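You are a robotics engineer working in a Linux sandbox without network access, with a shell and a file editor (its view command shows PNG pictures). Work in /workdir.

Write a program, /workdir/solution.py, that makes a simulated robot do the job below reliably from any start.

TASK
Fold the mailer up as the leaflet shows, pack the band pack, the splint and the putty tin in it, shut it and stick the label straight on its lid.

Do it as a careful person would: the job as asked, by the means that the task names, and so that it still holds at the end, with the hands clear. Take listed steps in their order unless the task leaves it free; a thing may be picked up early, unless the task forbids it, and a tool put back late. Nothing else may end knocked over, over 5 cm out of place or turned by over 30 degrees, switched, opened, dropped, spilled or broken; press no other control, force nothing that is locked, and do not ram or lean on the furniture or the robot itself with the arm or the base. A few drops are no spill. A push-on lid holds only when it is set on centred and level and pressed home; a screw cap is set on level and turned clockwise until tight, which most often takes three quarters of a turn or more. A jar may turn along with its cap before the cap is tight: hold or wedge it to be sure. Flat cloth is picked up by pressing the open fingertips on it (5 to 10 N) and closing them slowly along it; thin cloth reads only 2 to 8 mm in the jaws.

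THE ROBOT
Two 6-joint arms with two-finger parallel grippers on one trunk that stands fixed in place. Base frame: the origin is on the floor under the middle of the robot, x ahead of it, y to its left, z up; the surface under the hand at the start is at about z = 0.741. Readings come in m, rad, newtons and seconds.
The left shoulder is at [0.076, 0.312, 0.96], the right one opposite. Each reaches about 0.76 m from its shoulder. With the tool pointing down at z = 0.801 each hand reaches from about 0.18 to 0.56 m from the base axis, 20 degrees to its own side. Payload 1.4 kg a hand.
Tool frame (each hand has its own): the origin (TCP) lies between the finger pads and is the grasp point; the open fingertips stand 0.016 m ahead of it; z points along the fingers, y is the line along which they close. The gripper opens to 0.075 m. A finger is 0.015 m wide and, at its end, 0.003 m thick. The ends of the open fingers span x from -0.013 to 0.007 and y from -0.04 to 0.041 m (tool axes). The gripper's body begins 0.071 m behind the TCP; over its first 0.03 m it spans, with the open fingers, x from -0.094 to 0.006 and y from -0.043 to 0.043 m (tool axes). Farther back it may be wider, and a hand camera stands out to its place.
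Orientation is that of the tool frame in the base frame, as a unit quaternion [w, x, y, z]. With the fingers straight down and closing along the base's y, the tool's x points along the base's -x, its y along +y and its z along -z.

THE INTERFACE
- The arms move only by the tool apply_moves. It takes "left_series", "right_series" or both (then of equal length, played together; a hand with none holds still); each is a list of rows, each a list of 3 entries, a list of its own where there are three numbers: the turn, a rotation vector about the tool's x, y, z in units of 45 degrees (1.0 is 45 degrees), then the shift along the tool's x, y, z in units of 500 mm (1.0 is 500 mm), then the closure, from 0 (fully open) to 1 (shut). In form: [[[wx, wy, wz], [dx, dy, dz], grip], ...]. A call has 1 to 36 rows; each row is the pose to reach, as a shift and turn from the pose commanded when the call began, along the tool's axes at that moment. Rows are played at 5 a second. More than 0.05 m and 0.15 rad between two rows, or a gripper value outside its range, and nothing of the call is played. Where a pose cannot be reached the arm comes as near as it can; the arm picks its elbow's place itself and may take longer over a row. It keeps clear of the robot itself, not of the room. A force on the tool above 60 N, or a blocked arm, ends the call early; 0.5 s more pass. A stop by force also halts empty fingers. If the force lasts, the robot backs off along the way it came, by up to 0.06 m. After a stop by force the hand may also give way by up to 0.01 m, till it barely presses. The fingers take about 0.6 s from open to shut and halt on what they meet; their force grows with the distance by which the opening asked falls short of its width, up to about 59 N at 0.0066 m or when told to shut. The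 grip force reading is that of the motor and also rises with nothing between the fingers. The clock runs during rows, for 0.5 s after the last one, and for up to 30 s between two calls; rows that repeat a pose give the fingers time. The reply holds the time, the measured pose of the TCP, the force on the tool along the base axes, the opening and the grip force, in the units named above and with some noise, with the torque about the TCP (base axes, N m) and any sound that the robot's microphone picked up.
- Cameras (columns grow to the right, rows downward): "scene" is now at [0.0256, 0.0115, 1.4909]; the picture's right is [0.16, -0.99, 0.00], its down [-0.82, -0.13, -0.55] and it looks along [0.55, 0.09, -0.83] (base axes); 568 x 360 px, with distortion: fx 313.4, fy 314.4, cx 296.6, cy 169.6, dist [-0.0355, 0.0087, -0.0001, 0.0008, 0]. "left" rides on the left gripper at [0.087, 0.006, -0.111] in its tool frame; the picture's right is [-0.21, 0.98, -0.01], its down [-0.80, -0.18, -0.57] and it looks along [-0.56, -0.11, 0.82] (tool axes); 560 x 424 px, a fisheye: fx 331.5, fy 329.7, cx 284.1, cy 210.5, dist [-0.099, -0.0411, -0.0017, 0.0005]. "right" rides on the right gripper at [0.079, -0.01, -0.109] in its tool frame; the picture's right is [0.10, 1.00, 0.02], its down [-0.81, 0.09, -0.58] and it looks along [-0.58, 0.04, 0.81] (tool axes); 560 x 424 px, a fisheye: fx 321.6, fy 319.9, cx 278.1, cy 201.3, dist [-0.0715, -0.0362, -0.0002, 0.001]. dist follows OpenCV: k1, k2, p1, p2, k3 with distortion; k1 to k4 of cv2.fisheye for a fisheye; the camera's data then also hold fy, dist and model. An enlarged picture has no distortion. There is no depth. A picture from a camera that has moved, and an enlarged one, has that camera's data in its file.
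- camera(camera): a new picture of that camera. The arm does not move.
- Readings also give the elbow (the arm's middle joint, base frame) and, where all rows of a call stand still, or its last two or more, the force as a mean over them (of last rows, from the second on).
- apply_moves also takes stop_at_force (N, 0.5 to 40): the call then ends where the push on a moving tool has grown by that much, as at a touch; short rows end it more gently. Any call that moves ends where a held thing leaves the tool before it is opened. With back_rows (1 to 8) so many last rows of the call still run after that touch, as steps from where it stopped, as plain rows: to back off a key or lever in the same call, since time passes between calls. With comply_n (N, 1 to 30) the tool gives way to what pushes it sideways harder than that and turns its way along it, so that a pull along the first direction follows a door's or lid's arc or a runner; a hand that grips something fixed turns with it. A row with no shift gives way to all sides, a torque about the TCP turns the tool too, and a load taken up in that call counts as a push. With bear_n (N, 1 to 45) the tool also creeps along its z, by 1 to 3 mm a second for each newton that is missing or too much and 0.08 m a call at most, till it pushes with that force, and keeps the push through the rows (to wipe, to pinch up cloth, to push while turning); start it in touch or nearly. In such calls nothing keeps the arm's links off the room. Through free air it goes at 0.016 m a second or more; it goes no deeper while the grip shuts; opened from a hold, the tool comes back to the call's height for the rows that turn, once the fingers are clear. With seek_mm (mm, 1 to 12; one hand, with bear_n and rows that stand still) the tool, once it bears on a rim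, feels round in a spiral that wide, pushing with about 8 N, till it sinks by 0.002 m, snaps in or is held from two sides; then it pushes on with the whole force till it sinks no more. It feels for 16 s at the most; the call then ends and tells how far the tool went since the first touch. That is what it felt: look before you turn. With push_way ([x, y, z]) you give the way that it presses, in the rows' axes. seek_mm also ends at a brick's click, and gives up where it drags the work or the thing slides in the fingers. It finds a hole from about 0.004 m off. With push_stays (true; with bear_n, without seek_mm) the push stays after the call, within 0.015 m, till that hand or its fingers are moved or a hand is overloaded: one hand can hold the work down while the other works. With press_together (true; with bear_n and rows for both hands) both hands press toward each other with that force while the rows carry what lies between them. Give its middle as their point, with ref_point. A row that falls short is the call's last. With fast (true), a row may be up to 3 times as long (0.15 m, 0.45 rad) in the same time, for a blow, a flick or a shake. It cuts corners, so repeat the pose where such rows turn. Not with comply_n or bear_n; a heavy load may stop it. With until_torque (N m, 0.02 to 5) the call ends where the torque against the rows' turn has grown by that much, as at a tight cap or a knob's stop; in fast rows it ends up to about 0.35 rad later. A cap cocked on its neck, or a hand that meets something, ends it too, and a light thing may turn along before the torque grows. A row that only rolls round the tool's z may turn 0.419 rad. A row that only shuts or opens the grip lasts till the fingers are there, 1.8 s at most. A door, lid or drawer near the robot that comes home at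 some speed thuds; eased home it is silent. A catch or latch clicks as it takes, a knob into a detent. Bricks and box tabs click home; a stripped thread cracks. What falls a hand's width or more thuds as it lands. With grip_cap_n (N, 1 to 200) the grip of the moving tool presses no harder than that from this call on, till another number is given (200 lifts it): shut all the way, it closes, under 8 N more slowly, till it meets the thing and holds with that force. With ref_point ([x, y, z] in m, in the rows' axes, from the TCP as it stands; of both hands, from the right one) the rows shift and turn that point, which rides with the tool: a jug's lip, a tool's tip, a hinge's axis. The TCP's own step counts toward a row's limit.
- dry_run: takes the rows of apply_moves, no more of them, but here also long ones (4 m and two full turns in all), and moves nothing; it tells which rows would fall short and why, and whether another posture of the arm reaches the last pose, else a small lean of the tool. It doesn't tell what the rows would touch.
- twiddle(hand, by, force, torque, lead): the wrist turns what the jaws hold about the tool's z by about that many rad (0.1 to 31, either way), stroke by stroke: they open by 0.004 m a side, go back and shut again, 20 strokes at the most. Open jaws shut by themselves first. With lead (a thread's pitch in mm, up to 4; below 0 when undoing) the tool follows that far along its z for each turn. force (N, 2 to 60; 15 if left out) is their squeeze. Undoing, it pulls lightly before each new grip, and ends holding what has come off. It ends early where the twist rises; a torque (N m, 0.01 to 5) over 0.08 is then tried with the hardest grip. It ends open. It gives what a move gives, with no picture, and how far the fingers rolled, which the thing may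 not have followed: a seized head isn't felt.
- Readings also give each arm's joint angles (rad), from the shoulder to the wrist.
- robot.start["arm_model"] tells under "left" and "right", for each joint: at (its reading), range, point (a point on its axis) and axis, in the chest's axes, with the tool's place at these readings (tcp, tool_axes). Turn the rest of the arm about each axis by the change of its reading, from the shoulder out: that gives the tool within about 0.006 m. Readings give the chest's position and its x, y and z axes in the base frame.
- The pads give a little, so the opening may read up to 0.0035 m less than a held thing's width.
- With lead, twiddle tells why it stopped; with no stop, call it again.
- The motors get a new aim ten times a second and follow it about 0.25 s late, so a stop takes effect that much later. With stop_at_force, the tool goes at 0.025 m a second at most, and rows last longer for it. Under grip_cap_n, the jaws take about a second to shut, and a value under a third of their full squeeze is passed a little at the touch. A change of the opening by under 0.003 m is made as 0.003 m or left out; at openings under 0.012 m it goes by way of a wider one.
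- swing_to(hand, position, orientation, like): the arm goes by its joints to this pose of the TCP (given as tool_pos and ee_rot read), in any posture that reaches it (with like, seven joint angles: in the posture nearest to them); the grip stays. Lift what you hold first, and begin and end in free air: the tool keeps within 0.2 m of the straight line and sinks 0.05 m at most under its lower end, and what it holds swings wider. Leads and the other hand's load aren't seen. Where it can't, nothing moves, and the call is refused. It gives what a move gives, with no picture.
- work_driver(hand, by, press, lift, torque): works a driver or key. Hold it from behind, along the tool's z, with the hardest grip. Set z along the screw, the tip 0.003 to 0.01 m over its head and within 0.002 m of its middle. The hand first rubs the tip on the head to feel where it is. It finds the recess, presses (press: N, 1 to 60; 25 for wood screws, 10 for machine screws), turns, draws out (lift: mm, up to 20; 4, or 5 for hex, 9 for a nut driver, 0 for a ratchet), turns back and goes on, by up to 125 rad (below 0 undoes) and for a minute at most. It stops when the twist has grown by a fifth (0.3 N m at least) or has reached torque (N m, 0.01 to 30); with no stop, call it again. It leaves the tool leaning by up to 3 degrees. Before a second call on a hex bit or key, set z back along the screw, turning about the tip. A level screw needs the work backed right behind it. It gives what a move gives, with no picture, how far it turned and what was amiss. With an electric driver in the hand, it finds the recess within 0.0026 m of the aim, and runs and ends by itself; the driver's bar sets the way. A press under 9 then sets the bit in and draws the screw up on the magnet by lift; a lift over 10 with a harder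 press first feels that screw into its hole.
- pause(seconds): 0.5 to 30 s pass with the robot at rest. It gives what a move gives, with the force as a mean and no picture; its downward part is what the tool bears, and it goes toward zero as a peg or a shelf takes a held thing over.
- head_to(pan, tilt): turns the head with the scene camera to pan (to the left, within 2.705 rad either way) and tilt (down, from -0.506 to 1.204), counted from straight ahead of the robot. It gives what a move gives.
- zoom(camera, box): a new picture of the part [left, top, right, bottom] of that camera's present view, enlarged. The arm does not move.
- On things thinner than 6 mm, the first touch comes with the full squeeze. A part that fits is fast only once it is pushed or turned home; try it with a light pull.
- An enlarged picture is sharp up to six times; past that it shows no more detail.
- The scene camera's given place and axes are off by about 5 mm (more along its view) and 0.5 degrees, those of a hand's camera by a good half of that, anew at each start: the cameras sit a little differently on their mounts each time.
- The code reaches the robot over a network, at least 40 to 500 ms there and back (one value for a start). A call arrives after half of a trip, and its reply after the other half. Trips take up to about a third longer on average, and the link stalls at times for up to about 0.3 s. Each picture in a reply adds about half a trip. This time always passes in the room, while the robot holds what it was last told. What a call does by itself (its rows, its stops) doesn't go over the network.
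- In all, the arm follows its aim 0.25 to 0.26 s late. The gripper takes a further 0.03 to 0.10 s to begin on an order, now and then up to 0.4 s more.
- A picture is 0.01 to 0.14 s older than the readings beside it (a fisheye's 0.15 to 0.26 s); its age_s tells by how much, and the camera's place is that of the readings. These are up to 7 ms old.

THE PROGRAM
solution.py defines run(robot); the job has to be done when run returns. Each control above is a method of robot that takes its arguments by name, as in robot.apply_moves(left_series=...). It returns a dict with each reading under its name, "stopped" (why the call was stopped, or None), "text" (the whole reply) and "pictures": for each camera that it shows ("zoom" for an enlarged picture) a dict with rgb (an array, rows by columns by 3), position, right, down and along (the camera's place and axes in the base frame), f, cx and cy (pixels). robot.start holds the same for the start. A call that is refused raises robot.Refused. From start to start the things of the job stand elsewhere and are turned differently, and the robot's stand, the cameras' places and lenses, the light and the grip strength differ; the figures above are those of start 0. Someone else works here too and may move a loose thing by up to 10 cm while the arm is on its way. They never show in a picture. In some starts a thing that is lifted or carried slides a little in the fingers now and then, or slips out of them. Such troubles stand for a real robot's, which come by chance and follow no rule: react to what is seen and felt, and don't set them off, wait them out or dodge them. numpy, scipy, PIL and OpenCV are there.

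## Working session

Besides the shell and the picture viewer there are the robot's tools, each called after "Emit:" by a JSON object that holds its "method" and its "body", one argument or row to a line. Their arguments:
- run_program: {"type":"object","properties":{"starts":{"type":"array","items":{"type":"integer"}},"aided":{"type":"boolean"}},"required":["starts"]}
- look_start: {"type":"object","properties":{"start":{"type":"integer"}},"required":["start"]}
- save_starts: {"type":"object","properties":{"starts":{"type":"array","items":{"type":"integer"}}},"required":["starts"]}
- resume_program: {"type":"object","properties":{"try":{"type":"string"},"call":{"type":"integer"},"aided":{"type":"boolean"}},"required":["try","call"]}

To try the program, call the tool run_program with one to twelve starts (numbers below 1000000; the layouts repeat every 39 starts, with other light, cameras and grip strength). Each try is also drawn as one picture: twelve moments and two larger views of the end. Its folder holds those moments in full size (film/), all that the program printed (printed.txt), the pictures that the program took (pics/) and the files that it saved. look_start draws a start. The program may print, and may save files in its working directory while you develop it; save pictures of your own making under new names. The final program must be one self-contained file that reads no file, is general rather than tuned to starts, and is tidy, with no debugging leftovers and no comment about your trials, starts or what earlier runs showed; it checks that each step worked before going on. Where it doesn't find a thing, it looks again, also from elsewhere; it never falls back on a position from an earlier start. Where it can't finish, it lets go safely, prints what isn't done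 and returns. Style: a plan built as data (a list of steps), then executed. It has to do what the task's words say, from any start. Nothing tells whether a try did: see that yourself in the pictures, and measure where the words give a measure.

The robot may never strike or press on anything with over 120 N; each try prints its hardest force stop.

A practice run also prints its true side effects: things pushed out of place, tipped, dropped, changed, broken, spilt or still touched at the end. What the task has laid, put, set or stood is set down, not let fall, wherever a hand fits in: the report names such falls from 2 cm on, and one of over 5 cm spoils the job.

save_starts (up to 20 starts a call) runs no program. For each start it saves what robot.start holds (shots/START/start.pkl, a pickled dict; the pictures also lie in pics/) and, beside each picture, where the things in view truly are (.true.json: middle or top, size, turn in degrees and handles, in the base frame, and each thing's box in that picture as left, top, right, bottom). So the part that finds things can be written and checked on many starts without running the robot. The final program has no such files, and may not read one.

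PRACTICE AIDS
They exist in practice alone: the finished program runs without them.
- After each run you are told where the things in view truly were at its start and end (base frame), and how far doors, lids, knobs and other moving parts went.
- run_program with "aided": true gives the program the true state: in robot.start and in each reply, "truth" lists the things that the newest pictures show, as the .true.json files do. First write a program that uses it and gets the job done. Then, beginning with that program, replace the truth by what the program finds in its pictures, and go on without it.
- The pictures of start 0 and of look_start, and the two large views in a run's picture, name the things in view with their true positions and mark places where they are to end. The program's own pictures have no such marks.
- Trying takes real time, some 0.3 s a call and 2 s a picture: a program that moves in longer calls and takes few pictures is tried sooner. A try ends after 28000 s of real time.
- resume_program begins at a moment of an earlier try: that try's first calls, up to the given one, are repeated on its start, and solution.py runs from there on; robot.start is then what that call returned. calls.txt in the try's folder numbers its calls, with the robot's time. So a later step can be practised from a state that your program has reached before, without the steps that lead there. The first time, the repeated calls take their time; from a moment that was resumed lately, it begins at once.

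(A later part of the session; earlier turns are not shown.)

```bash
cd /workdir && rm -rf src && cp -r old/src_pretidy src && awk 'length>120{print FILENAME":"FNR":"$0}' src/motion.py; python3 - <<'E'
import sys;sys.path.insert(0,'tools')
from ed import *
sub('fold.py',
'''        bends = np.clip((57, 69) if opening > 44 else (45, 57, 69), 42, max(42, angles[handle] + opening / 2 - 8) if opening else 90)
''','''        steepest = max(42, angles[handle] + opening / 2 - 8) if opening else 90
        bends = np.clip((57, 69) if opening > 44 else (45, 57, 69), 42, steepest)
''',
'''(42, now, -26), (36, 25, -5, 5), (30, 50, 0, 8),
        (30, 75''','''(42, now, -26), (36, 25, -5, 5),
        (30, 50, 0, 8), (30, 75''',
'''as the card follows the finger. length: of the crease; depth: of the finger, in mm.''','''as the card follows the finger.
    length: of the crease; depth: of the finger under the card; both in mm.''',
'''"""Stops that set shut fingertips across an ear's top edge and draw it down to the floor: its wall stands upright."""''',
'''"""Stops that draw an ear's top edge down with the shut fingertips, which stands its wall upright."""''',
'''        return touch(point + high * EZ, EZ, both(near(2, -EZ, 70), near(0, EX, 45, True)), None, turns, angles={wall: angle}, force=-press * EZ,
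                     without=(ear,), speed''','''        return touch(point + high * EZ, EZ, both(near(2, -EZ, 70), near(0, EX, 45, True)), None, turns,
                     angles={wall: angle}, force=-press * EZ, without=(ear,), speed''',
'''        high, radius = np.interp(rolled, (100, 150), (48, 26)), np.interp(raised''','''        high = np.interp(rolled, (100, 150), (48, 26))
        radius = np.interp(raised''',
'''"back": 92}, speed=0.05,
                  closure=closure_for(opening), without=side_panels(hand) + ("tuck",), force=(s * push, 0.15 * press, -press),
                  at=PALM if press > 5 else TIP) for x''','''"back": 92},
                  speed=0.05, closure=closure_for(opening), without=side_panels(hand) + ("tuck",),
                  force=(s * push, 0.15 * press, -press), at=PALM if press > 5 else TIP)
            for x''',
'''    for x, spots in ((-32, ((20, 25), (40, 25), (60, 25))), (-6, ((120, 18), (120, 25))), (-32, ((120, 18), (120, 25)))):
        with contextlib.suppress(Trouble):
            stroke = bench.plan("left", *(front_turning(x, bench.angles["front"], over + 5 * bool(attempt), lean) for lean in LEANS))
''','''    on_floor, on_side = ((20, 25), (40, 25), (60, 25)), ((120, 18), (120, 25))
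    over += 5 * bool(attempt)
    for x, spots in ((-32, on_floor), (-6, on_side), (-32, on_side)):
        with contextlib.suppress(Trouble):
            stroke = bench.plan("left", *(front_turning(x, bench.angles["front"], over, lean) for lean in LEANS))
''',
'''"""Nips the rolled wall flat, keeps it so with a light grip and presses on its ridge ever harder, till its tabs click."""''',
'''"""Nips the rolled wall flat, grips it lightly and presses ever harder on its ridge, till its tabs click."""''')
sub('label.py','''    return [corner_grasp(aim, point, 32, (roll, roll / 2, 0), opening, speed=0.03, swing=90) for point, roll, opening in (
        ((42, -11, 85), 16, 0), ((42, -11, 57), 16, 0), ((42, -23, 42), 10, 0), ((42, -29, 27), 5, 0),
        ((42, -32, 11), 0, 0), ((42, -28, 17), 0, 14), ((62, -48, 29), 0, 14), ((98, -72, 32), 0, 14))]
''','''    stations = (((42, -11, 85), 16, 0), ((42, -11, 57), 16, 0), ((42, -23, 42), 10, 0), ((42, -29, 27), 5, 0),
                ((42, -32, 11), 0, 0), ((42, -28, 17), 0, 14), ((62, -48, 29), 0, 14), ((98, -72, 32), 0, 14))
    return [corner_grasp(aim, point, 32, (roll, roll / 2, 0), opening, speed=0.03, swing=90)
            for point, roll, opening in stations]
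''','''without=("lid",)) for x, y in spots for high''','''without=("lid",))
            for x, y in spots for high''')
sub('look.py','''        x, agree = fit_outline(view, greenness(view.rgb),
                               lambda x: apply(about(view.given[:3, 3], (-x[4], -x[5], 0)) @ level(*x[:4]), BLANK_OUTLINE),
                               np.array([*guess[:3, 3], yaw_of(guess), 0, 0]), np.array([0.02, 0.02, 0.015, 0.05, 0.01, 0.01]),
                               (14, 8, 5, 3, 2))
''','''
        def outline(x):
            return apply(about(view.given[:3, 3], (-x[4], -x[5], 0)) @ level(*x[:4]), BLANK_OUTLINE)

        x, agree = fit_outline(view, greenness(view.rgb), outline, np.array([*guess[:3, 3], yaw_of(guess), 0, 0]),
                               np.array([0.02, 0.02, 0.015, 0.05, 0.01, 0.01]), (14, 8, 5, 3, 2))
''','''            fit = MailerFit(eyes.close_up(apply(mailer, middle), *half), height, bench''','''            view = eyes.close_up(apply(mailer, middle), *half)
            fit = MailerFit(view, height, bench''','lid_angle(fit.view, mailer)','lid_angle(view, mailer)',
'''    offsets = [apply(inverse(item.place), spot) * (1, 1, 0) for spot in spot_item(hand_view(bench, hand), name, item.place[2, 3])]
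''','''    spots = spot_item(hand_view(bench, hand), name, item.place[2, 3])
    offsets = [apply(inverse(item.place), spot) * (1, 1, 0) for spot in spots]
''','''    bench.things["leaflet"] = standing_things(bench.eyes.whole, bench.mailer[2, 3],
                                              [*bench.things.values(), *(apply(bench.mailer, panel[3]) for panel in PANELS.values())])
''','''    known = [*bench.things.values(), *(apply(bench.mailer, panel[3]) for panel in PANELS.values())]
    bench.things["leaflet"] = standing_things(bench.eyes.whole, bench.mailer[2, 3], known)
''','''    T = pose(turns, apply(bench.mailer, HUB / 2) + 0.12 * looks / looks[:, 2:] + bench.random.normal(0, 0.025, looks.shape) * (1, 1, 0.5))
''','''    scatter = bench.random.normal(0, 0.025, looks.shape) * (1, 1, 0.5)
    T = pose(turns, apply(bench.mailer, HUB / 2) + 0.12 * looks / looks[:, 2:] + scatter)
''')
sub('pack.py','''            gripping(name, places, width, speed=0.03, without=tuple(ITEMS)), gripping(name, places, loose, without=tuple(ITEMS)),
''','''            gripping(name, places, width, speed=0.03, without=tuple(ITEMS)),
            gripping(name, places, loose, without=tuple(ITEMS)),
''','''    liking[(room < 0.06) | (way < 0.05) | (bench.inland(GRID) < 0.07) | (GRID[..., 0] < 0.28) | (np.abs(GRID[..., 1]) > 0.55)] = -np.inf
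''','''    outside = (bench.inland(GRID) < 0.07) | (GRID[..., 0] < 0.28) | (np.abs(GRID[..., 1]) > 0.55)
    liking[outside | (room < 0.06) | (way < 0.05)] = -np.inf
''','''    card, thing = view.project(apply(bench.mailer, raised_points(bench.angles))), view.project(box_points(item.place, item.size))
''','''    card = view.project(apply(bench.mailer, raised_points(bench.angles)))
    thing = view.project(box_points(item.place, item.size))
''')
sub('plan.py','''crease(f"{hand} outer"), 36, 25, BY_THE_SIDE''','''
             crease(f"{hand} outer"), 36, 25, BY_THE_SIDE''','''hand=hand), 
''','''hand=hand),
''','''hand=hand), partial(wing_flatness''','''hand=hand),
             partial(wing_flatness''','''bend_wings, lambda''','''bend_wings,
         lambda''')
sub('shut.py','''        return touch(point, -place[:3, 2], like, inward, angles=then, closure=closure_for(opening), speed=0.04,
                     without=(flap, "lid"), force=-push * np.interp(angle, (now, now + 40, 130, 170), (0, 1, 0.8, 0)) * out)
''','''        share = np.interp(angle, (now, now + 40, 130, 170), (0, 1, 0.8, 0))
        return touch(point, -place[:3, 2], like, inward, angles=then, closure=closure_for(opening), speed=0.04,
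                     without=(flap, "lid"), force=-push * share * out)
''','''    work_flaps(bench, *(bench.plan(hand, flap_bending(hand, f"{hand} wing", bench.angles, 90, 48, 2)) for hand in HANDS))
''','''    strokes = [bench.plan(hand, flap_bending(hand, f"{hand} wing", bench.angles, 90, 48, 2)) for hand in HANDS]
    work_flaps(bench, *strokes)
''','''    work_flap(bench, bench.plan(hand, flap_nipping(hand, f"{hand} wing", bench.angles, min(151 + 6 * attempt, 166), 95, 3.2)))
''','''    over = min(151 + 6 * attempt, 166)
    work_flap(bench, bench.plan(hand, flap_nipping(hand, f"{hand} wing", bench.angles, over, 95, 3.2)))
''','''"""Stops that roll the tuck over with one finger, nip it toward the lid and lower both till it is behind the front wall.''',
'''"""Stops that roll the tuck over with one finger, nip it toward the lid and lower it behind the front wall.''')
sub('sight.py','''    return cv2.morphologyEx(mask.astype(np.uint8), cv2.MORPH_CLOSE, cv2.getStructuringElement(cv2.MORPH_ELLIPSE, (size, size))) > 0
''','''    disc = cv2.getStructuringElement(cv2.MORPH_ELLIPSE, (size, size))
    return cv2.morphologyEx(mask.astype(np.uint8), cv2.MORPH_CLOSE, disc) > 0
''','''        slopes = np.column_stack([np.sum((view.project(outline(start + (x + 1e-3 * d) * spread)[0]) - pixels) * across, 1)
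                                  for d in np.eye(len(x))]) / 1e-3
''','''        nudged = [view.project(outline(start + (x + 1e-3 * d) * spread)[0]) for d in np.eye(len(x))]
        slopes = np.column_stack([np.sum((moved - pixels) * across, 1) for moved in nudged]) / 1e-3
''','''        self.gain = cv2.resize(np.maximum(teal, 0.5 * self.card) - 0.4, None,''','''        gain = np.maximum(teal, 0.5 * self.card) - 0.4
        self.gain = cv2.resize(gain, None,''','''        edges, heading = cv2.Canny(dx.astype(np.int16), dy.astype(np.int16), 18, 30, L2gradient=True) > 0, np.arctan2(-dy, -dx)
        self.from_edges = np.array([cv2.distanceTransform(
            (~(edges & (np.abs(wrap(heading - k * math.pi / 8)) < 0.5))).astype(np.uint8), cv2.DIST_L2, 3) for k in range(16)])
''','''        edges = cv2.Canny(dx.astype(np.int16), dy.astype(np.int16), 18, 30, L2gradient=True) > 0
        heading = np.arctan2(-dy, -dx)
        facing = [edges & (np.abs(wrap(heading - k * math.pi / 8)) < 0.5) for k in range(16)]
        self.from_edges = np.array([cv2.distanceTransform((~part).astype(np.uint8), cv2.DIST_L2, 3) for part in facing])
''','''        away = self.from_edges[np.round(np.arctan2(across[:, 1], across[:, 0]) * 8 / math.pi).astype(int) % 16, rows, columns]
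''','''        headings = np.round(np.arctan2(across[:, 1], across[:, 0]) * 8 / math.pi).astype(int) % 16
        away = self.from_edges[headings, rows, columns]
''','''        x, agree = fit_outline(self.view, self.contrast, lambda x: self.rims(self.places(x)), x,
                               np.array([0.01, 0.01, 0.06] + [give] * len(BENDS)), reaches, lambda x: 0.3 * self.weights(x))
''','''        spread = np.array([0.01, 0.01, 0.06] + [give] * len(BENDS))
        x, agree = fit_outline(self.view, self.contrast, lambda x: self.rims(self.places(x)), x, spread, reaches,
                               lambda x: 0.3 * self.weights(x))
''','''"""A lowered lid has much the same outline at any angle. Its fold tells it: from behind, the first edge across the box."""''',
'''"""A lowered lid's outline hardly tells its angle. Its fold does: from behind, the first edge across the box."""''')
sub('slide.py','''    for count, opening in product(sorted(counts, key=lambda count: (good_ends[count - 1], count), reverse=True), (44, 68)):
''','''    counts = sorted(counts, key=lambda count: (good_ends[count - 1], count), reverse=True)
    for count, opening in product(counts, (44, 68)):
''','''"""The pose of the mailer nearest to a stand's at which an action can be planned; content favours the present one."""''',
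'''"""The mailer's pose nearest to a stand's at which an action can be planned; content favours the present one."""''',
'''    offsets = np.stack(np.meshgrid(np.arange(-3, 6, 0.25), np.arange(-2, 4.5, 0.25), np.arange(-3, 3.1, 0.5)), -1).reshape(-1, 3)
    offsets = np.vstack([wrap(here - wanted) / scales, offsets])
''','''    grid = np.meshgrid(np.arange(-3, 6, 0.25), np.arange(-2, 4.5, 0.25), np.arange(-3, 3.1, 0.5))
    offsets = np.vstack([wrap(here - wanted) / scales, np.stack(grid, -1).reshape(-1, 3)])
''','''    costs = np.where((spare > 0.008) & (x > 0.305), np.sum(offsets ** 2, 1) + np.maximum(0, 0.022 - spare) / 0.002, np.inf)
''','''    costs = np.sum(offsets ** 2, 1) + np.maximum(0, 0.022 - spare) / 0.002
    costs[(spare <= 0.008) | (x <= 0.305)] = np.inf
''','''    legs = [stations[..., k, None, :] + np.diff(stations, axis=-2)[..., k, None, :] * np''','''    changes = np.diff(stations, axis=-2)
    legs = [stations[..., k, None, :] + changes[..., k, None, :] * np''',
'''        goal = best_place(bench, stand, action, 1.2 + 0.1 * round_) if stand.ahead and bench.angles["lid"] < LOWERED else bench.mailer
''','''        movable = stand.ahead and bench.angles["lid"] < LOWERED
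        goal = best_place(bench, stand, action, 1.2 + 0.1 * round_) if movable else bench.mailer
''')
sub('survey.py','''    corners = rot(np.outer(np.arange(24) * 15 * DEG, EZ)) @ EX if round_ else [(-1, -1, 0), (1, -1, 0), (1, 1, 0), (-1, 1, 0)]
''','''    square = [(-1, -1, 0), (1, -1, 0), (1, 1, 0), (-1, 1, 0)]
    corners = rot(np.outer(np.arange(24) * 15 * DEG, EZ)) @ EX if round_ else square
''','''        off = hues(sample(view.rgb, view.project(np.stack(np.broadcast_arrays(xs[:, None] + slope * ys, ys, height), -1)))) - table
''','''        points = np.stack(np.broadcast_arrays(xs[:, None] + slope * ys, ys, height), -1)
        off = hues(sample(view.rgb, view.project(points))) - table
''','''        on_table = (np.linalg.norm(beyond / (0.14, 0.14, 0.8), axis=2) < 1) & (np.linalg.norm(beyond - farther, axis=2) < 0.12)
''','''        even = np.linalg.norm(beyond - farther, axis=2) < 0.12
        on_table = even & (np.linalg.norm(beyond / (0.14, 0.14, 0.8), axis=2) < 1)
        step = np.minimum(np.linalg.norm(beyond - before, axis=2), 0.2)
''','''on_table * np.minimum(np.linalg.norm(beyond - before, axis=2), 0.2), 1)''','''on_table * step, 1)''',
'''    mask = cv2.morphologyEx(mask * (GRID[..., 0] > 0.5) * (np.abs(GRID[..., 1]) < 0.55), cv2''','''    far_part = (GRID[..., 0] > 0.5) & (np.abs(GRID[..., 1]) < 0.55)
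    mask = cv2.morphologyEx(mask * far_part, cv2''',
'''    return (feet[feet[:, 0] < 0.88, None] + height * EZ + np.outer(np.arange(0.01, 0.33, 0.03), (0.33, 0, 1))).reshape(-1, 3)
''','''    rising = np.outer(np.arange(0.01, 0.33, 0.03), (0.33, 0, 1))
    return (feet[feet[:, 0] < 0.88, None] + height * EZ + rising).reshape(-1, 3)
''','''    near_by = (np.hypot(points[..., 0], points[..., 1]) < 0.95) & (points[..., 0] > 0.15) & (np.abs(points[..., 1]) < 0.65)
''','''    x, y = points[..., 0], points[..., 1]
    near_by = (np.hypot(x, y) < 0.95) & (x > 0.15) & (np.abs(y) < 0.65)
''','''    marked = cv2.GaussianBlur(cv2.morphologyEx(marked.astype(np.float32), cv2.MORPH_CLOSE, np.ones((9, 9))), (0, 0), 1.2)
''','''    marked = cv2.morphologyEx(marked.astype(np.float32), cv2.MORPH_CLOSE, np.ones((9, 9)))
    marked = cv2.GaussianBlur(marked, (0, 0), 1.2)
''','''        top, gain = best_rectangle(view, marked + np.float32(0.3) * own, np.append(about_at[:2], height + 0.7 * size[2]),
                                   0.07, size''','''        middle = np.append(about_at[:2], height + 0.7 * size[2])
        top, gain = best_rectangle(view, marked + np.float32(0.3) * own, middle, 0.07, size''',
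'''    x, agree = fit_outline(view, 40 * marked, lambda x: apply(level(x[0], x[1], height, x[2]), x[3] * np.array([points, points + MM * outward])),
                           np.array([*top[:2, 3], yaw_of(top), 1]), np''','''
    def outline(x):
        return apply(level(x[0], x[1], height, x[2]), x[3] * np.array([points, points + MM * outward]))

    x, agree = fit_outline(view, 40 * marked, outline, np.array([*top[:2, 3], yaw_of(top), 1]),
                           np''',
'''    return np.clip((hues(cv2.dilate(view.rgb, np.ones((3, 3))))[..., 2] - table[2] + 0.6) / 1.0, 0, 1).astype(np.float32)
''','''    brightness = hues(cv2.dilate(view.rgb, np.ones((3, 3))))[..., 2]
    return np.clip(brightness - table[2] + 0.6, 0, 1).astype(np.float32)
''','''    place, gain = best_rectangle(view, gain, np.array([0.55, 0, height + FEEDER[2]]), 0.55''','''    middle = np.array([0.55, 0, height + FEEDER[2]])
    place, gain = best_rectangle(view, gain, middle, 0.55''','''np.array([*guess[:3, 3], yaw_of(guess)]), np.array([0.01, 0.01, 0.0003, 0.1]), (24''','''start, spread, (24''',
'''np.ones((11, 11)))
    x, agree = fit_outline(view, light''','''np.ones((11, 11)))
    start, spread = np.array([*guess[:3, 3], yaw_of(guess)]), np.array([0.01, 0.01, 0.0003, 0.1])
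    x, agree = fit_outline(view, light''')
sub('work.py','''"""Whether an action gets as far as its first move, with the mailer at a pose and only these loose things about."""''',
'''"""Whether an action can be planned, with the mailer at a pose and only these loose things about."""''',
'''        known = {name: self.angles[name] for name in PANELS if flat(name) or name in LID_PANELS[1:] and self.angles["lid"] > LOWERED}
''','''        hidden = LID_PANELS[1:] if self.angles["lid"] > LOWERED else ()
        known = {name: self.angles[name] for name in PANELS if flat(name) or name in hidden}
''','''        return self.holding_pose(hand, either([touch((*spot, height), EZ, like) for spot in spots]), strokes, press, berth)
''','''        stop = either([touch((*spot, height), EZ, like) for spot in spots])
        return self.holding_pose(hand, stop, strokes, press, berth)
''')
E
sed -n 1,331p src/motion.py
```

```text
src/motion.py:60:        self.arm, self.hand, self.load, self.table, self.points, self.other = arm, arm.hand, arm.load, table, points, other
src/motion.py:63:        (arm, arm_radii), (tool, tool_radii) = arm_balls(self.hand, solve_arm(self.hand, T)[0]), gripper_balls(T, closure)
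src/motion.py:69:        tool = np.array([(-44, 0, -85), (86, 0, -122), (0, half, 0), (0, -half, 0), (-30, half, -50), (-30, -half, -50)])
src/motion.py:70:        parts = np.concatenate([apply(forward(self.hand, q)[0], tool * MM), arm_balls(self.hand, q)[0][:, [0, 2, 3, 4]]], 1)
src/motion.py:233:            ways = np.where(cosine > math.cos(stop.swing * DEG), 8 * (1 - cosine) * (42 / stop.swing) ** 2 + total, np.inf)
src/motion.py:368:            goals = {hand: (T, last[hand][1] if closure is None else closure) for hand, (T, closure) in zip(paths, goals)}


# ---------------------------------------------------------------- keeping clear

FULL_OPENING = 75 * MM
DRAWN_BACK = pose(None, -0.055 * EZ)


def arm_balls(hand, q):
    """Balls that cover an arm from its upper arm to its wrist: centres and radii."""
    _, points, lines = forward(hand, q)
    shoulder, elbow, knuckle, wrist = (points[..., j, :] for j in (1, 2, 3, 4))
    crook = elbow + 0.055 * unit(np.cross(knuckle - elbow, lines[..., 2, :]))
    centres = [wrist - 0.01 * lines[..., 4, :], wrist - 0.07 * lines[..., 4, :], knuckle]
    centres += [knuckle + (crook - knuckle) * s for s in (0.25, 0.5, 0.75, 1)] + [elbow, (shoulder + 2 * elbow) / 3]
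    return np.stack(centres, -2), np.array([44, 46, 54, 40, 40, 45, 50, 58, 52]) * MM


def gripper_balls(T, closure):
    half = (1 - closure) * FULL_OPENING / 2 / MM
    balls = [(-44, 0, -115, 40), (86, 0, -122, 20), (50, 0, -122, 12), (15, 0, -122, 12)]
    for s in (-1, 1):
        balls += [(x, s * max(20, half + 10), -70, 33) for x in (-15, -72)]
        balls += [(-20, s * half, -32, 28), (-3, s * half, 2, 14)]
    balls = np.array(balls) * MM
    return apply(T, balls[:, :3]), balls[:, 3]


def whole_arm(hand, T, closure):
    """Balls for an arm and its gripper at one or more poses, in one list."""
    T = np.reshape(T, (-1, 4, 4))
    (a, ra), (b, rb) = arm_balls(hand, solve_arm(hand, T)[0]), gripper_balls(T, closure)
    return np.concatenate([a, b], 1).reshape(-1, 3), np.tile(np.concatenate([ra, rb]), len(T))


def from_gripper(x, y, z, closure):
    """Roughly how far points in the tool's frame are from the gripper, all in mm."""
    half = (1 - closure) * FULL_OPENING / 2 / MM
    out, ahead, wide = np.abs(y) - half, z - 16, np.abs(x + 44) - 51
    finger = np.maximum.reduce([-out, out - 27, 0.94 * (out - 2.5) + 0.35 * ahead, wide, ahead, -66 - z,
                                0.79 * ahead - 0.61 * (x + 7)])
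    plate = np.maximum.reduce([wide, np.abs(y) - 43, np.abs(z + 76) - 14])
    motor = np.maximum(np.sqrt((x + 47) ** 2 + y ** 2) - 34, np.abs(z + 120) - 35)
    camera = np.sqrt((x - np.clip(x, -20, 86)) ** 2 + y ** 2 + (z + 122) ** 2) - np.clip(x / 4, 8, 20)
    return np.minimum.reduce([finger, plate, motor, camera]), np.sqrt(x ** 2 + out ** 2 + ahead ** 2)


def nearest(centres, radii, points, reach=0.0):
    """For each set of balls, its least distance from points (or from balls with the radii in reach)."""
    flat, points = centres.reshape(-1, 3).astype(np.float32), points.astype(np.float32)
    squares = (flat ** 2).sum(1)[:, None] - 2 * flat @ points.T + (points ** 2).sum(1)
    least = (np.sqrt(np.maximum(squares, 0)) - np.float32(reach)).min(1)
    return (least.reshape(centres.shape[:2]) - radii).min(1)


class Room:
    """What one arm has to keep clear of: the table, points of things, the other arm and the robot's trunk."""

    def __init__(self, arm, table, points, other):
        self.arm, self.hand, self.load, self.table, self.points, self.other = arm, arm.hand, arm.load, table, points, other

    def from_other_arm(self, T, closure):
        (arm, arm_radii), (tool, tool_radii) = arm_balls(self.hand, solve_arm(self.hand, T)[0]), gripper_balls(T, closure)
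        return nearest(np.concatenate([arm, tool], 1), np.concatenate([arm_radii, tool_radii]), *self.other)

    def from_robot(self, T, closure):
        """The least gap to the other arm and the trunk. The robot guards its trunk by the poses that it reads."""
        q, half = self.arm.read_joints(T), (1 - closure) * FULL_OPENING / 2 / MM
        tool = np.array([(-44, 0, -85), (86, 0, -122), (0, half, 0), (0, -half, 0), (-30, half, -50), (-30, -half, -50)])
        parts = np.concatenate([apply(forward(self.hand, q)[0], tool * MM), arm_balls(self.hand, q)[0][:, [0, 2, 3, 4]]], 1)
        least_x = np.array([225, 182, 181, 181, 197, 197, 185, 205, 200, 195]) * MM
        trunk = np.maximum(parts[..., 0] - least_x, parts[..., 2] - 0.96).min(1)
        return np.minimum(self.from_other_arm(T, closure), trunk) - self.arm.wariness

    def clearance(self, T, closure, touching=False):
        """The least gap at each pose. A touching tool is forgiven what is close to its fingertips."""
        arm, arm_radii = arm_balls(self.hand, solve_arm(self.hand, T)[0])
        half = (1 - closure) * FULL_OPENING / 2 / MM
        corners = [(x, s * y, z) for x in (7, -95) for s in (-1, 1) for y, z in ((half + 27, -50), (43, -66))]
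        corners += [(104, 0, -118), (90, 0, -104)] + ([] if touching else [(0, -half, 17), (0, half, 17)])
        gaps = np.minimum(apply(T, np.array(corners) * MM)[..., 2].min(1), (arm[..., 2] - arm_radii).min(1))
        gaps -= self.table + CARD
        gaps = np.minimum(gaps, self.from_robot(T, closure))
        left = np.flatnonzero(gaps > -0.02) if len(self.points) else []
        for first in range(0, len(left), 100):
            some = left[first:first + 100]
            back = inverse(T[some]).astype(np.float32) / np.float32(MM)
            x, y, z = np.moveaxis(back[:, :3, :3] @ self.points.T.astype(np.float32) + back[:, :3, 3:], 1, 0)
            away, from_tips = from_gripper(x, y, z, closure)
            if touching:
                away += np.maximum(0, 16 - 0.3 * from_tips)
            gaps[some] = np.minimum.reduce([gaps[some], away.min(1) * MM + self.arm.leeway * touching,
                                            nearest(arm[some, :6], arm_radii[:6], self.points)])
        if self.load and len(self.points) and not touching:
            gaps = np.minimum(gaps, nearest(T[:, None, :3, 3], self.load, self.points))
        return gaps

    def route(self, start, goal, closure, random):
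        """Joint vectors of a free way between two poses."""
        ends = np.array([start, goal])
        end_joints, end_gaps = solve_arm(self.hand, ends)[0], self.clearance(ends, closure)
        weights = np.array([0.4, 0.4, 0.3, 0.2, 0.2, 0.12])

        def free(a, b, margin):
            q = np.linspace(a, b, 3 + int(np.linalg.norm((b - a) * weights) / 0.012))
            off_ends = np.linalg.norm((q[:, None] - end_joints) * weights, axis=2)
            wanted = np.minimum(margin, (end_gaps - 0.002 + 0.08 * off_ends).min(1))
            return np.all(self.clearance(forward(self.hand, q)[0], closure) >= wanted)

        if free(*end_joints, 0.015):
            return end_joints
        for count, spread, margin in ((60, 0.05, 0.015), (200, 0.09, 0.015), (300, 0.04, 0.008), (400, 0.1, 0.004)):
            shares = np.clip(random.uniform(-0.5, 1.5, (count, 1)), 0, 1)
            T = forward(self.hand, end_joints[0] + shares * (end_joints[1] - end_joints[0]))[0]
            T[:, :3, 3] += (random.normal(0, 0.5, (count, 3)) + random.uniform(0, 2.5, (count, 1)) * EZ
                            - random.uniform(0, 1.5, (count, 1)) * T[:, :3, 2]) * spread
            T[:, :3, :3] = T[:, :3, :3] @ rot(random.normal(0, 2 * spread, (count, 3)))
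            q, room = solve_arm(self.hand, T)
            nodes = np.vstack([end_joints, q[(room > 0.05) & (self.clearance(T, closure) > margin)]])
            lengths = np.linalg.norm((nodes[:, None] - nodes) * weights, axis=2) + 0.01
            lengths[0, 1] = lengths[1, 0] = 0
            tried = set()
            for _ in range(150):
                before = dijkstra(lengths, indices=1, return_predecessors=True)[1]
                if before[0] < 0:
                    break
                way = [0]
                while way[-1] != 1:
                    way.append(before[way[-1]])
                for a, b in zip(way, way[1:]):
                    if (a, b) not in tried and not free(nodes[a], nodes[b], margin):
                        lengths[a, b] = lengths[b, a] = 0
                        for node in {a, b} - {0, 1}:
                            lengths[node] *= 1.15
                            lengths[:, node] *= 1.15
                        break
                    tried.add((a, b))
                else:
                    return nodes[way]
        raise Trouble(f"the {self.hand} hand has no free way")


def _turns():
    """Tool orientations spread over all that point down or sideways."""
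    turns = []
    for tilt, count in ((0, 1), (12, 8), (24, 12), (35, 16), (45, 24), (54, 24), (66, 24), (78, 24), (90, 24)):
        for lean in np.arange(count) * 2 * math.pi / count:
            tip_over = rot(tilt * DEG * np.array([math.cos(lean), math.sin(lean), 0]))
            turns += [tip_over @ rot(EZ * heading * DEG) @ axes(-EZ, EX) for heading in range(0, 360, 15)]
    return np.array(turns)


TURNS = _turns()


@dataclass
class Stop:
    """A station of a stroke: the tool poses that would do there, in the work's frame, and what each costs."""

    poses: np.ndarray
    costs: np.ndarray
    angles: dict = field(default_factory=dict)  # the mailer's creases by then
    force: tuple = (0, 0, 0)  # to push with
    at: tuple = TIP  # the point of the tool that pushes
    without: tuple = ()  # what may be brushed
    closure: float = 1.0
    speed: float = 0.07  # of the way to it
    grasps: np.ndarray = None  # for each pose, the number of its grasp: that stays the same from stop to stop
    draws_back: bool = False  # whether the open fingers have to come or go along their own line here
    swing: float = 42  # how far the tool may turn on the way to it


def closure_for(opening):
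    return 1 - opening * MM / FULL_OPENING


def touch(point, normal=None, like=None, finger=None, turns=TURNS, **more):
    """A stop with the fingertips at a point (mm), lying on a surface with this normal.

    like gives each orientation a cost. Of open fingers, the one that lies toward finger is meant.
    """
    costs = like(turns) if like else np.zeros(len(turns))
    turns, costs = turns[np.isfinite(costs)], costs[np.isfinite(costs)]
    place, thickness = np.asarray(point) * MM - turns @ TIP, 2.5 * MM
    if finger is not None:
        thickness /= 2
        half = (1 - more["closure"]) * FULL_OPENING / 2 + thickness
        place -= turns[:, :, 1] * (half * np.sign(turns[:, :, 1] @ finger))[:, None]
    if normal is not None:
        place += np.outer(np.abs(normal @ turns) @ [8 * MM, thickness, 0], normal)
    return Stop(pose(turns, place), costs, **more)


def either(stops, dislike=1.0):
    """One stop with the poses of several; the earlier ones are liked better."""
    return replace(stops[0], grasps=None, poses=np.vstack([stop.poses for stop in stops]),
                   costs=np.concatenate([stop.costs + dislike * k for k, stop in enumerate(stops)]))


def pinching(stops):
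    return [replace(stop, draws_back=k in (0, len(stops) - 1)) for k, stop in enumerate(stops)]


def near(axis, way, degrees, both_ways=False):
    """A liking for orientations with a tool axis (0, 1, 2) along a way, or either way; none beyond so many degrees."""
    def cost(turns):
        cosine = turns[:, :, axis] @ unit(way)
        off = np.arccos(np.clip(np.abs(cosine) if both_ways else cosine, -1, 1)) / (degrees * DEG)
        return np.where(off < 1, off ** 2, np.inf)
    return cost


def both(*likings):
    return lambda turns: sum(liking(turns) for liking in likings)


def plan_stroke(frame, stops, rooms):
    """A pose for each stop, such that the arm stays in reach, keeps clear and turns little; with their cost."""
    trail, total, last, last_grasps = [], None, None, None
    for stop, room in zip(stops, rooms):
        T = frame @ stop.poses
        q, reach = solve_arm(room.hand, T)
        cost = stop.costs + 0.1 * q[:, 4] ** 4 + 6 * np.minimum(0, SIDE[room.hand] * T[:, 1, 2]) ** 2
        if np.any(stop.force):
            pushed = pushing(room.hand, T, frame[:3, :3] @ stop.force, stop.at)
            reach = np.minimum(reach, solve_arm(room.hand, pushed)[1])
            cost += (gap(T, pushed)[0] / 0.12) ** 2
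        cost += np.where(reach > 0.04, (np.maximum(0, 0.3 - reach) / 0.2) ** 2, np.inf)
        kept = np.flatnonzero(np.isfinite(cost))
        before = np.zeros(len(kept), int)
        if last is not None and len(kept):
            cosine = (T[kept, :3, :3].reshape(-1, 9) @ last.reshape(-1, 9).T - 1) / 2
            ways = np.where(cosine > math.cos(stop.swing * DEG), 8 * (1 - cosine) * (42 / stop.swing) ** 2 + total, np.inf)
            if stop.grasps is not None and last_grasps is not None:
                ways[stop.grasps[kept, None] != last_grasps] = np.inf
            cost[kept] += ways.min(1)
            before, kept = ways.argmin(1)[np.isfinite(cost[kept])], kept[np.isfinite(cost[kept])]
        gaps = room.clearance(T[kept], stop.closure, touching=True) if len(kept) else np.zeros(0)
        if stop.draws_back and len(kept):
            gaps = np.minimum(gaps, room.clearance(T[kept] @ DRAWN_BACK, closure_for(44), touching=True))
        if np.any(stop.force) and len(kept):
            gaps = np.minimum(gaps, room.from_robot(pushed[kept], stop.closure))
        cost = cost[kept] + (np.maximum(0, 0.014 - gaps) / 0.006) ** 2
        best = [k for k in np.argsort(cost)[:500] if gaps[k] > 0]
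        if not best:
            lack = "no room" if len(kept) else "no reach"
            raise Trouble(f"the {room.hand} hand has {lack} at stop {len(trail)} of its stroke")
        total, chosen = cost[best], kept[best]
        last, last_grasps = T[chosen, :3, :3], None if stop.grasps is None else stop.grasps[chosen]
        trail.append((T[chosen], before[best]))
    poses, k = [], 0
    for T, before in reversed(trail):
        poses.append(T[k])
        k = before[k]
    return np.array(poses[::-1]), float(total[0])


# ---------------------------------------------------------------- moving

class Arm:
    """One arm: what it was told, what it reads, and how its true pose differs from the read one."""

    # wrist zeros, turn and shift of the base, sag of four joints, play of two, turn and shift of the camera
    USUAL = np.array([0] * 9 + [0.0005, 0.0002, 0.0005, 0.0003, 0.0025, 0.0015] + [0] * 6, float)
    SPREAD = np.array([0.04] * 3 + [0.011] * 3 + [0.009] * 3 + [0.0003, 0.0003, 0.002, 0.001, 0.0015, 0.001]
                      + [0.005] * 3 + [0.003] * 3)

    def __init__(self, hand, start):
        self.hand = hand
        self.errors = self.USUAL
        self.load = 0.0  # radius of what it carries
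        self.wariness = 0.0  # a wider berth for the robot itself, after it has balked
        self.leeway = 0.0  # and a narrower one for things, where the room was too tight
        self.astray = False  # whether it fell short of what it was last told
        self.update(start)
        self.closure = float(np.clip(1 - self.opening / FULL_OPENING, 0, 1))
        self.told = self.sent = self.read
        self.trend = np.zeros(6)
        self.mount = inverse(self.read) @ View(start["pictures"][hand]).given

    def update(self, reply):
        self.read = read_pose(reply, self.hand)
        self.opening = reply[self.hand + "_opening"]
        self.force = np.array(reply[self.hand + "_contact_force"])

    def send(self, read):
        """The pose to send for a wanted reading: each joint is led by as much as its friction holds it back."""
        before, q = solve_arm(self.hand, np.array([self.told, read]))[0]
        self.trend = np.clip(self.trend + (q - before) / 0.004, -1, 1)
        led = forward(self.hand, q + JOINT_LAG * self.trend)[0]
        self.told, self.sent = read, blend(self.sent, led, 1 / max(1, *np.divide(gap(self.sent, led), (0.049, 0.147))))
        return self.sent

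    @staticmethod
    def _bend(torques, errors):
        bend = np.zeros_like(torques)
        bend[..., 3:] += errors[:3]
        bend[..., 1:5] += errors[9:13] * torques[..., 1:5]
        bend[..., 3:5] += errors[13:15] * np.tanh(torques[..., 3:5] / 0.1)
        return bend

    def _base(self, errors):
        return pose(None, errors[6:9]) @ about(ARM_BASE[self.hand], errors[3:6])

    def true_at(self, q, torques, errors):
        return self._base(errors) @ forward(self.hand, q + self._bend(torques, errors))[0]

    def to_true(self, read):
        q = solve_arm(self.hand, read)[0]
        return self.true_at(q, gravity_torques(self.hand, q), self.errors)

    def read_joints(self, true):
        q = solve_arm(self.hand, inverse(self._base(self.errors)) @ true)[0]
        return np.clip(q - self._bend(gravity_torques(self.hand, q), self.errors), JOINT_LOW + 0.02, JOINT_HIGH - 0.02)

    def to_read(self, true):
        return forward(self.hand, self.read_joints(true))[0]

    def camera_mount(self, errors=None):
        errors = self.errors if errors is None else errors
        return self.mount @ pose(rot(errors[15:18]), errors[18:21])

    @property
    def at(self):
        return self.to_true(self.read)

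    @property
    def aim(self):
        return self.to_true(self.told)
```

```bash
cd /workdir && python3 - <<'E'
import sys;sys.path.insert(0,'tools')
from ed import *
sub('motion.py','''        self.arm, self.hand, self.load, self.table, self.points, self.other = arm, arm.hand, arm.load, table, points, other
''','''        self.arm, self.hand, self.load = arm, arm.hand, arm.load
        self.table, self.points, self.other = table, points, other
''','''        (arm, arm_radii), (tool, tool_radii) = arm_balls(self.hand, solve_arm(self.hand, T)[0]), gripper_balls(T, closure)
''','''        arm, arm_radii = arm_balls(self.hand, solve_arm(self.hand, T)[0])
        tool, tool_radii = gripper_balls(T, closure)
''','''        tool = np.array([(-44, 0, -85), (86, 0, -122), (0, half, 0), (0, -half, 0), (-30, half, -50), (-30, -half, -50)])
        parts = np.concatenate([apply(forward(self.hand, q)[0], tool * MM), arm_balls''','''        tool = [(-44, 0, -85), (86, 0, -122), (0, half, 0), (0, -half, 0), (-30, half, -50), (-30, -half, -50)]
        tool = apply(forward(self.hand, q)[0], np.array(tool) * MM)
        parts = np.concatenate([tool, arm_balls''','''            ways = np.where(cosine > math.cos(stop.swing * DEG), 8 * (1 - cosine) * (42 / stop.swing) ** 2 + total, np.inf)
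''','''            ways = 8 * (1 - cosine) * (42 / stop.swing) ** 2 + total
            ways[cosine <= math.cos(stop.swing * DEG)] = np.inf
''')
sub('work.py','''the best first; ways: where''','''the best first.
    ways: where''')
E
python3 tools/wrapl.py; awk 'length>120{print FILENAME":"FNR":"$0}' src/*.py; sh b.sh; python3 -m pyflakes clean.py 2>&1 | head; python3 - <<'E'
import ast,re,collections
t=open('/workdir/clean.py').read();m=ast.parse(t)
names=collections.Counter(re.findall(r'\w+',re.sub(r'(?s)""".*?"""','',t)))
for n in ast.walk(m):
    if isinstance(n,(ast.FunctionDef,ast.ClassDef)) and names[n.name]<2: print('unused',n.name)
    if isinstance(n,ast.Name) and isinstance(n.ctx,ast.Store) and names[n.id]<2: print('unused var',n.id)
st={n.attr for n in ast.walk(m) if isinstance(n,ast.Attribute) and isinstance(n.ctx,ast.Store)};ld={n.attr for n in ast.walk(m) if isinstance(n,ast.Attribute) and isinstance(n.ctx,ast.Load)}
print(st-ld)
E
grep -n "arm.force\|\]\.force" clean.py exp/dev.py | cut -c1-140; cat f.sh fs.sh
```

```text
+ ends, 90 + s * np.arange(75, 101, 5), ⏎ closure=closure_for(0 if tilt 
+ * x, -96, angles, [angles["front"]], ⏎ 90 + SIDE[hand] * np.arange(0,
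+ 9, 18, 1, 0), (82, 20, 30, 44, 0, 0), ⏎ (78, 12, 100, 70, 0, 0))
+ apply(inverse(whole.pose), point)[2], ⏎ whole.size / 2 - 1)
+ e = max(view.pose @ pose(rot(turns)), ⏎ key=lambda T: np.nansum(-np.di
+ ][1] if closure is None else closure) ⏎ for hand, (T, closure) in zip(
+ MM + high * EZ, EZ, near(2, -EZ, 70), ⏎ without=(name,), speed=0.05)
+ width), 0, CARD), -s * 14 * DEG * EY) ⏎ @ turned(level(s * (0.078 - wi
+ s=((50, -86), (75, -86), (25, -86))), ⏎ crease("front"), 7, 6, OPEN),
+ Step(f"crease the {hand} side", ⏎ partial(crease_wall, wall=f"{h
+ crease(f"{hand} wing"), 81, 78, TRAY) ⏎ for hand in HANDS],
+ .poses @ pose(None, -back * MM * EZ), ⏎ costs=np.tile((skews / 30 - 1.
+ lear, 72)), stop(now, 40), stop(now)] ⏎ + [stop(angle) for angle in np
+ ([stop(lid, tuck, wider=16, high=35)] ⏎ + [stop(a, b, (min(4, (b - tuc
+ -45, 120)), ("back ear", (-30, 120)), ⏎ ("wing", (-8, 112)))}}
+ )), outline_of(bench)).reshape(-1, 3) ⏎ for A, B in zip(frames, frames
+ oses[:, :3, :3] * self.whim, (1, 2))) ⏎ for stop in stops]
python3.13: No module named pyflakes
unused run
unused __getitem__
set()
# kinematic stand-in on some layouts, two at a time; logs in tmp/f<start>/log.txt
cd /workdir; cp solution.py tmp/solution_f.py; export S=solution_f; echo "$@" | tr ' ' '\n' | OMP_NUM_THREADS=1 OPENBLAS_NUM_THREADS=1 xargs -P2 -I{} sh -c 'D=/workdir/tmp/f{} timeout 500 python3 tools/fake.py {} > tmp/f{}.out 2>&1'
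# summary of stand-in logs
for n in "$@"; do f=/workdir/tmp/f$n/log.txt; echo "$n: s$(grep -c SLIDE $f) d$(grep -c DRAG $f) c$(grep -c CARRY $f) $(grep END $f | cut -d' ' -f2,7) $(awk '/^STEP/{s=$4"-"$6$7} /not at/{c[s]++} END{for(k in c) printf "%s:%d ",k,c[k]}' $f) $(grep -E 'PRINT|CRASH' $f | grep -v 'Not done' | cut -c7-130 | sed 's/Could not //; s/ of its stroke//' | uniq | head -2 | tr '\n' '|')"; done
```

```bash
cd /workdir && python3 - <<'E'
import sys;sys.path.insert(0,'tools')
from ed import *
sub('motion.py','''        self.force = np.array(reply[self.hand + "_contact_force"])
''','')
sub('core.py','''    """Something that did not work."""
''','''    """Something that did not work."""


MISHAPS = Trouble, ValueError, IndexError, cv2.error  # a picture that makes no sense can also upset a fit
''')
sub('work.py','''        except Trouble as trouble:
            print(''','''        except MISHAPS as trouble:
            print(''')
sub('plan.py','''        with contextlib.suppress(Trouble):
            find_mailer''','''        with contextlib.suppress(*MISHAPS):
            find_mailer''')
E
cat >> exp/dev.py <<'E'
@wrapped(Arm,'update')
def _(old,self,r):
    old(self,r);self.force=np.array(r[self.hand+'_contact_force'])
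E
sh b.sh; time sh f.sh 11 18; sh fs.sh 11 18; tail -3 tmp/f11.out tmp/f18.out; grep -c STEP tmp/f11/log.txt; grep "PRINT" tmp/f11/log.txt tmp/f18/log.txt | cut -c1-150 | uniq | head; ls tools
```

```text
11: s0 d3 c5 [1152s 101 stand-backwall:4  stick the label on: the label's glue does not let go @stick_label>peel_label>twist_free.|Done.|
18: s0 d6 c4 [1163s 102 lift-lid(0):10 lock-rightside:60 bend-lid'swings:5  lock the right side: there is no place for the mailer where the hands have room @bring_to>best_place.|stick the label on: the label's glue does not let go @stick_label>peel_label>twist_free.|
31
tmp/f11/log.txt:PRINT Could not stick the label on: the label's glue does not let go @stick_label>peel_label>twist_free.
tmp/f11/log.txt:PRINT Done.
tmp/f18/log.txt:PRINT Could not lock the right side: there is no place for the mailer where the hands have room @bring_to>best_place.
tmp/f18/log.txt:PRINT Could not stick the label on: the label's glue does not let go @stick_label>peel_label>twist_free.
tmp/f18/log.txt:PRINT Done.
bads.py
cal1.py
cal2.py
cal3.py
cal4.py
diag.py
dry.py
dryan.py
dryan2.py
dryan3.py
dryan4.py
ed.py
edges.pkl
eye.py
fake.py
feas.py
fmap.py
fsn.py
geo.py
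kin0.py
lag.py
lay.py
layouts.py
lidv.py
looks.py
mont.py
peeks.py
pic.py
rect0.py
res.py
sil.py
stubs.py
sum.py
surv.py
top.py
top2.py
trk.py
v1.py
ways.py
wrapl.py
real	1m45.486s
user	2m30.843s
sys	0m52.544s
tail: option used in invalid context -- 3
```

```bash
cd /workdir && grep "not at" tmp/f18/log.txt | sed -n 12,70p | cut -c27- | sort | uniq -c | sort -rn | head -5; cat > tmp/ck.py <<'E'
import glob,copy
S.WHY[0]=0
for run in sorted(glob.glob('/workdir/runs/1[67][569]_*')):
    r=[]
    for what,act in (('lock the right',partial(lock_side,hand='right')),('bend the tuck',bend_tuck),('fold the tuck',fold_tuck),('fold the left wing',partial(fold_wing,hand='left')),('fold the right wing',partial(fold_wing,hand='right'))):
        try: b=rsnap(run.split('/')[-1],what,0)
        except Exception as e: continue
        def clamp(h,T,p):
            r.append('%.0f/%.0f'%(abs(apply(inverse(b.mailer)@T,TIP)[0]*1e3),math.degrees(math.acos(-T[2,2]))));raise StopIteration
        b.clamp=clamp
        try: act(b,0)
        except Trouble as e: r.append('X'+e.args[0][4]+''.join(re.findall(r'stop (\d+)',e.args[0])))
        except StopIteration: pass
    if r: print(run[-3:],*r,end=' | ')
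E
time sh p.sh < tmp/ck.py
```

```text
     23  right hand has no room at stop 0 of its stroke 
      7 0 right hand has no room at stop 0 of its stroke 
      6 2 right hand has no room at stop 0 of its stroke 
      4 8 right hand has no room at stop 0 of its stroke 
      3 4 right hand has no room at stop 0 of its stroke 
313 0/60 0/60 0/60 20/60 20/60 | 316 20/50 20/60 20/60 0/30 20/60 | 327 20/50 20/60 20/60 20/60 20/60 | 328 20/50 20/60 20/60 20/60 20/60 | 329 20/50 20/60 20/60 20/60 20/60 | 331 20/50 | 334 20/50 40/50 20/60 20/60 20/60 | 336 20/50 20/60 20/60 20/60 20/60 | 338 0/60 20/60 20/60 20/60 20/60 | 341 20/50 40/50 20/60 0/30 20/60 | 342 20/50 40/50 0/60 20/60 20/60 | 323 20/50 20/60 20/60 20/60 20/60 | 331 20/50 Xh 20/60 20/60 20/60 | 340 20/50 20/60 20/60 20/60 20/60 | 344 20/50 20/60 20/60 20/60 20/60 | 345 20/50 40/50 20/60 20/60 20/60 | 346 0/60 40/50 20/60 20/60 20/60 | 349 0/60 40/50 20/60 20/60 20/60 | 351 20/50 40/50 20/60 0/30 20/60 | 356 0/60 20/60 20/60 20/60 20/60 | 358 0/60 0/50 0/50 Xr0 20/60 | 369 Xr0 | 374 20/50 20/60 20/60 20/60 20/60 | 344 20/50 20/60 20/60 20/60 20/60 | 346 20/50 20/60 20/60 20/60 20/60 | 369 Xr0 Xh 20/60 0/20 20/60 | 391 20/50 40/50 20/60 20/60 20/60 | 395 0/60 Xh 20/60 20/60 20/60 | 403 Xr2 40/50 40/50 20/60 20/60 | 408 Xr0 40/50 20/60 0/30 20/60 | 410 20/50 40/50 0/60 0/30 20/60 | 413 0/60 Xh 20/60 20/60 20/60 | 426 Xr0 40/50 20/60 0/30 20/60 | 428 0/60 Xh 20/60 | 
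real	0m41.151s
user	1m18.336s
sys	0m0.650s
```

```bash
cd /workdir && sed -i 's/((0, 60), (20, 60), (40, 50), (50, 40), (60, 30), (68, 10))/((0, 50), (20, 50), (40, 50), (50, 40), (60, 30), (20, 60), (0, 60))/' src/fold.py && sh b.sh && sh p.sh < tmp/ck.py
```

```text
313 20/50 20/50 20/50 40/50 40/50 | 316 20/50 40/50 40/50 0/30 40/50 | 327 20/50 40/50 40/50 40/50 40/50 | 328 20/50 40/50 40/50 40/50 40/50 | 329 20/50 40/50 40/50 40/50 40/50 | 331 20/50 | 334 20/50 40/50 40/50 40/50 40/50 | 336 20/50 40/50 40/50 40/50 40/50 | 338 40/50 40/50 40/50 40/50 40/50 | 341 20/50 40/50 40/50 0/30 40/50 | 342 20/50 40/50 40/50 40/50 40/50 | 323 20/50 40/50 40/50 40/50 40/50 | 331 20/50 Xh 40/50 40/50 40/50 | 340 20/50 40/50 40/50 40/50 40/50 | 344 20/50 40/50 40/50 40/50 40/50 | 345 20/50 40/50 40/50 40/50 40/50 | 346 20/50 40/50 40/50 40/50 40/50 | 349 20/50 40/50 40/50 40/50 40/50 | 351 20/50 40/50 40/50 0/30 40/50 | 356 20/50 40/50 40/50 40/50 40/50 | 358 20/50 0/50 0/50 Xr0 40/50 | 369 Xr0 | 374 20/50 40/50 40/50 40/50 40/50 | 344 20/50 40/50 40/50 40/50 40/50 | 346 20/50 40/50 40/50 40/50 40/50 | 369 Xr0 Xh 20/60 0/20 40/50 | 391 20/50 40/50 40/50 40/50 40/50 | 395 40/50 Xh 40/50 40/50 40/50 | 403 Xr2 40/50 40/50 40/50 40/50 | 408 Xr0 40/50 40/50 0/30 40/50 | 410 20/50 40/50 40/50 0/30 40/50 | 413 20/50 Xh 20/60 0/30 40/50 | 426 Xr0 40/50 40/50 0/30 40/50 | 428 40/50 Xh 40/50 | 
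```

```bash
cd /workdir && sh b.sh clean && rm -rf old/src_176 && cp -r src old/src_176 && wc solution.py && grep -c "log(" solution.py; grep -n "open(" solution.py
```

```text
  2919  18020 143803 solution.py
1
```

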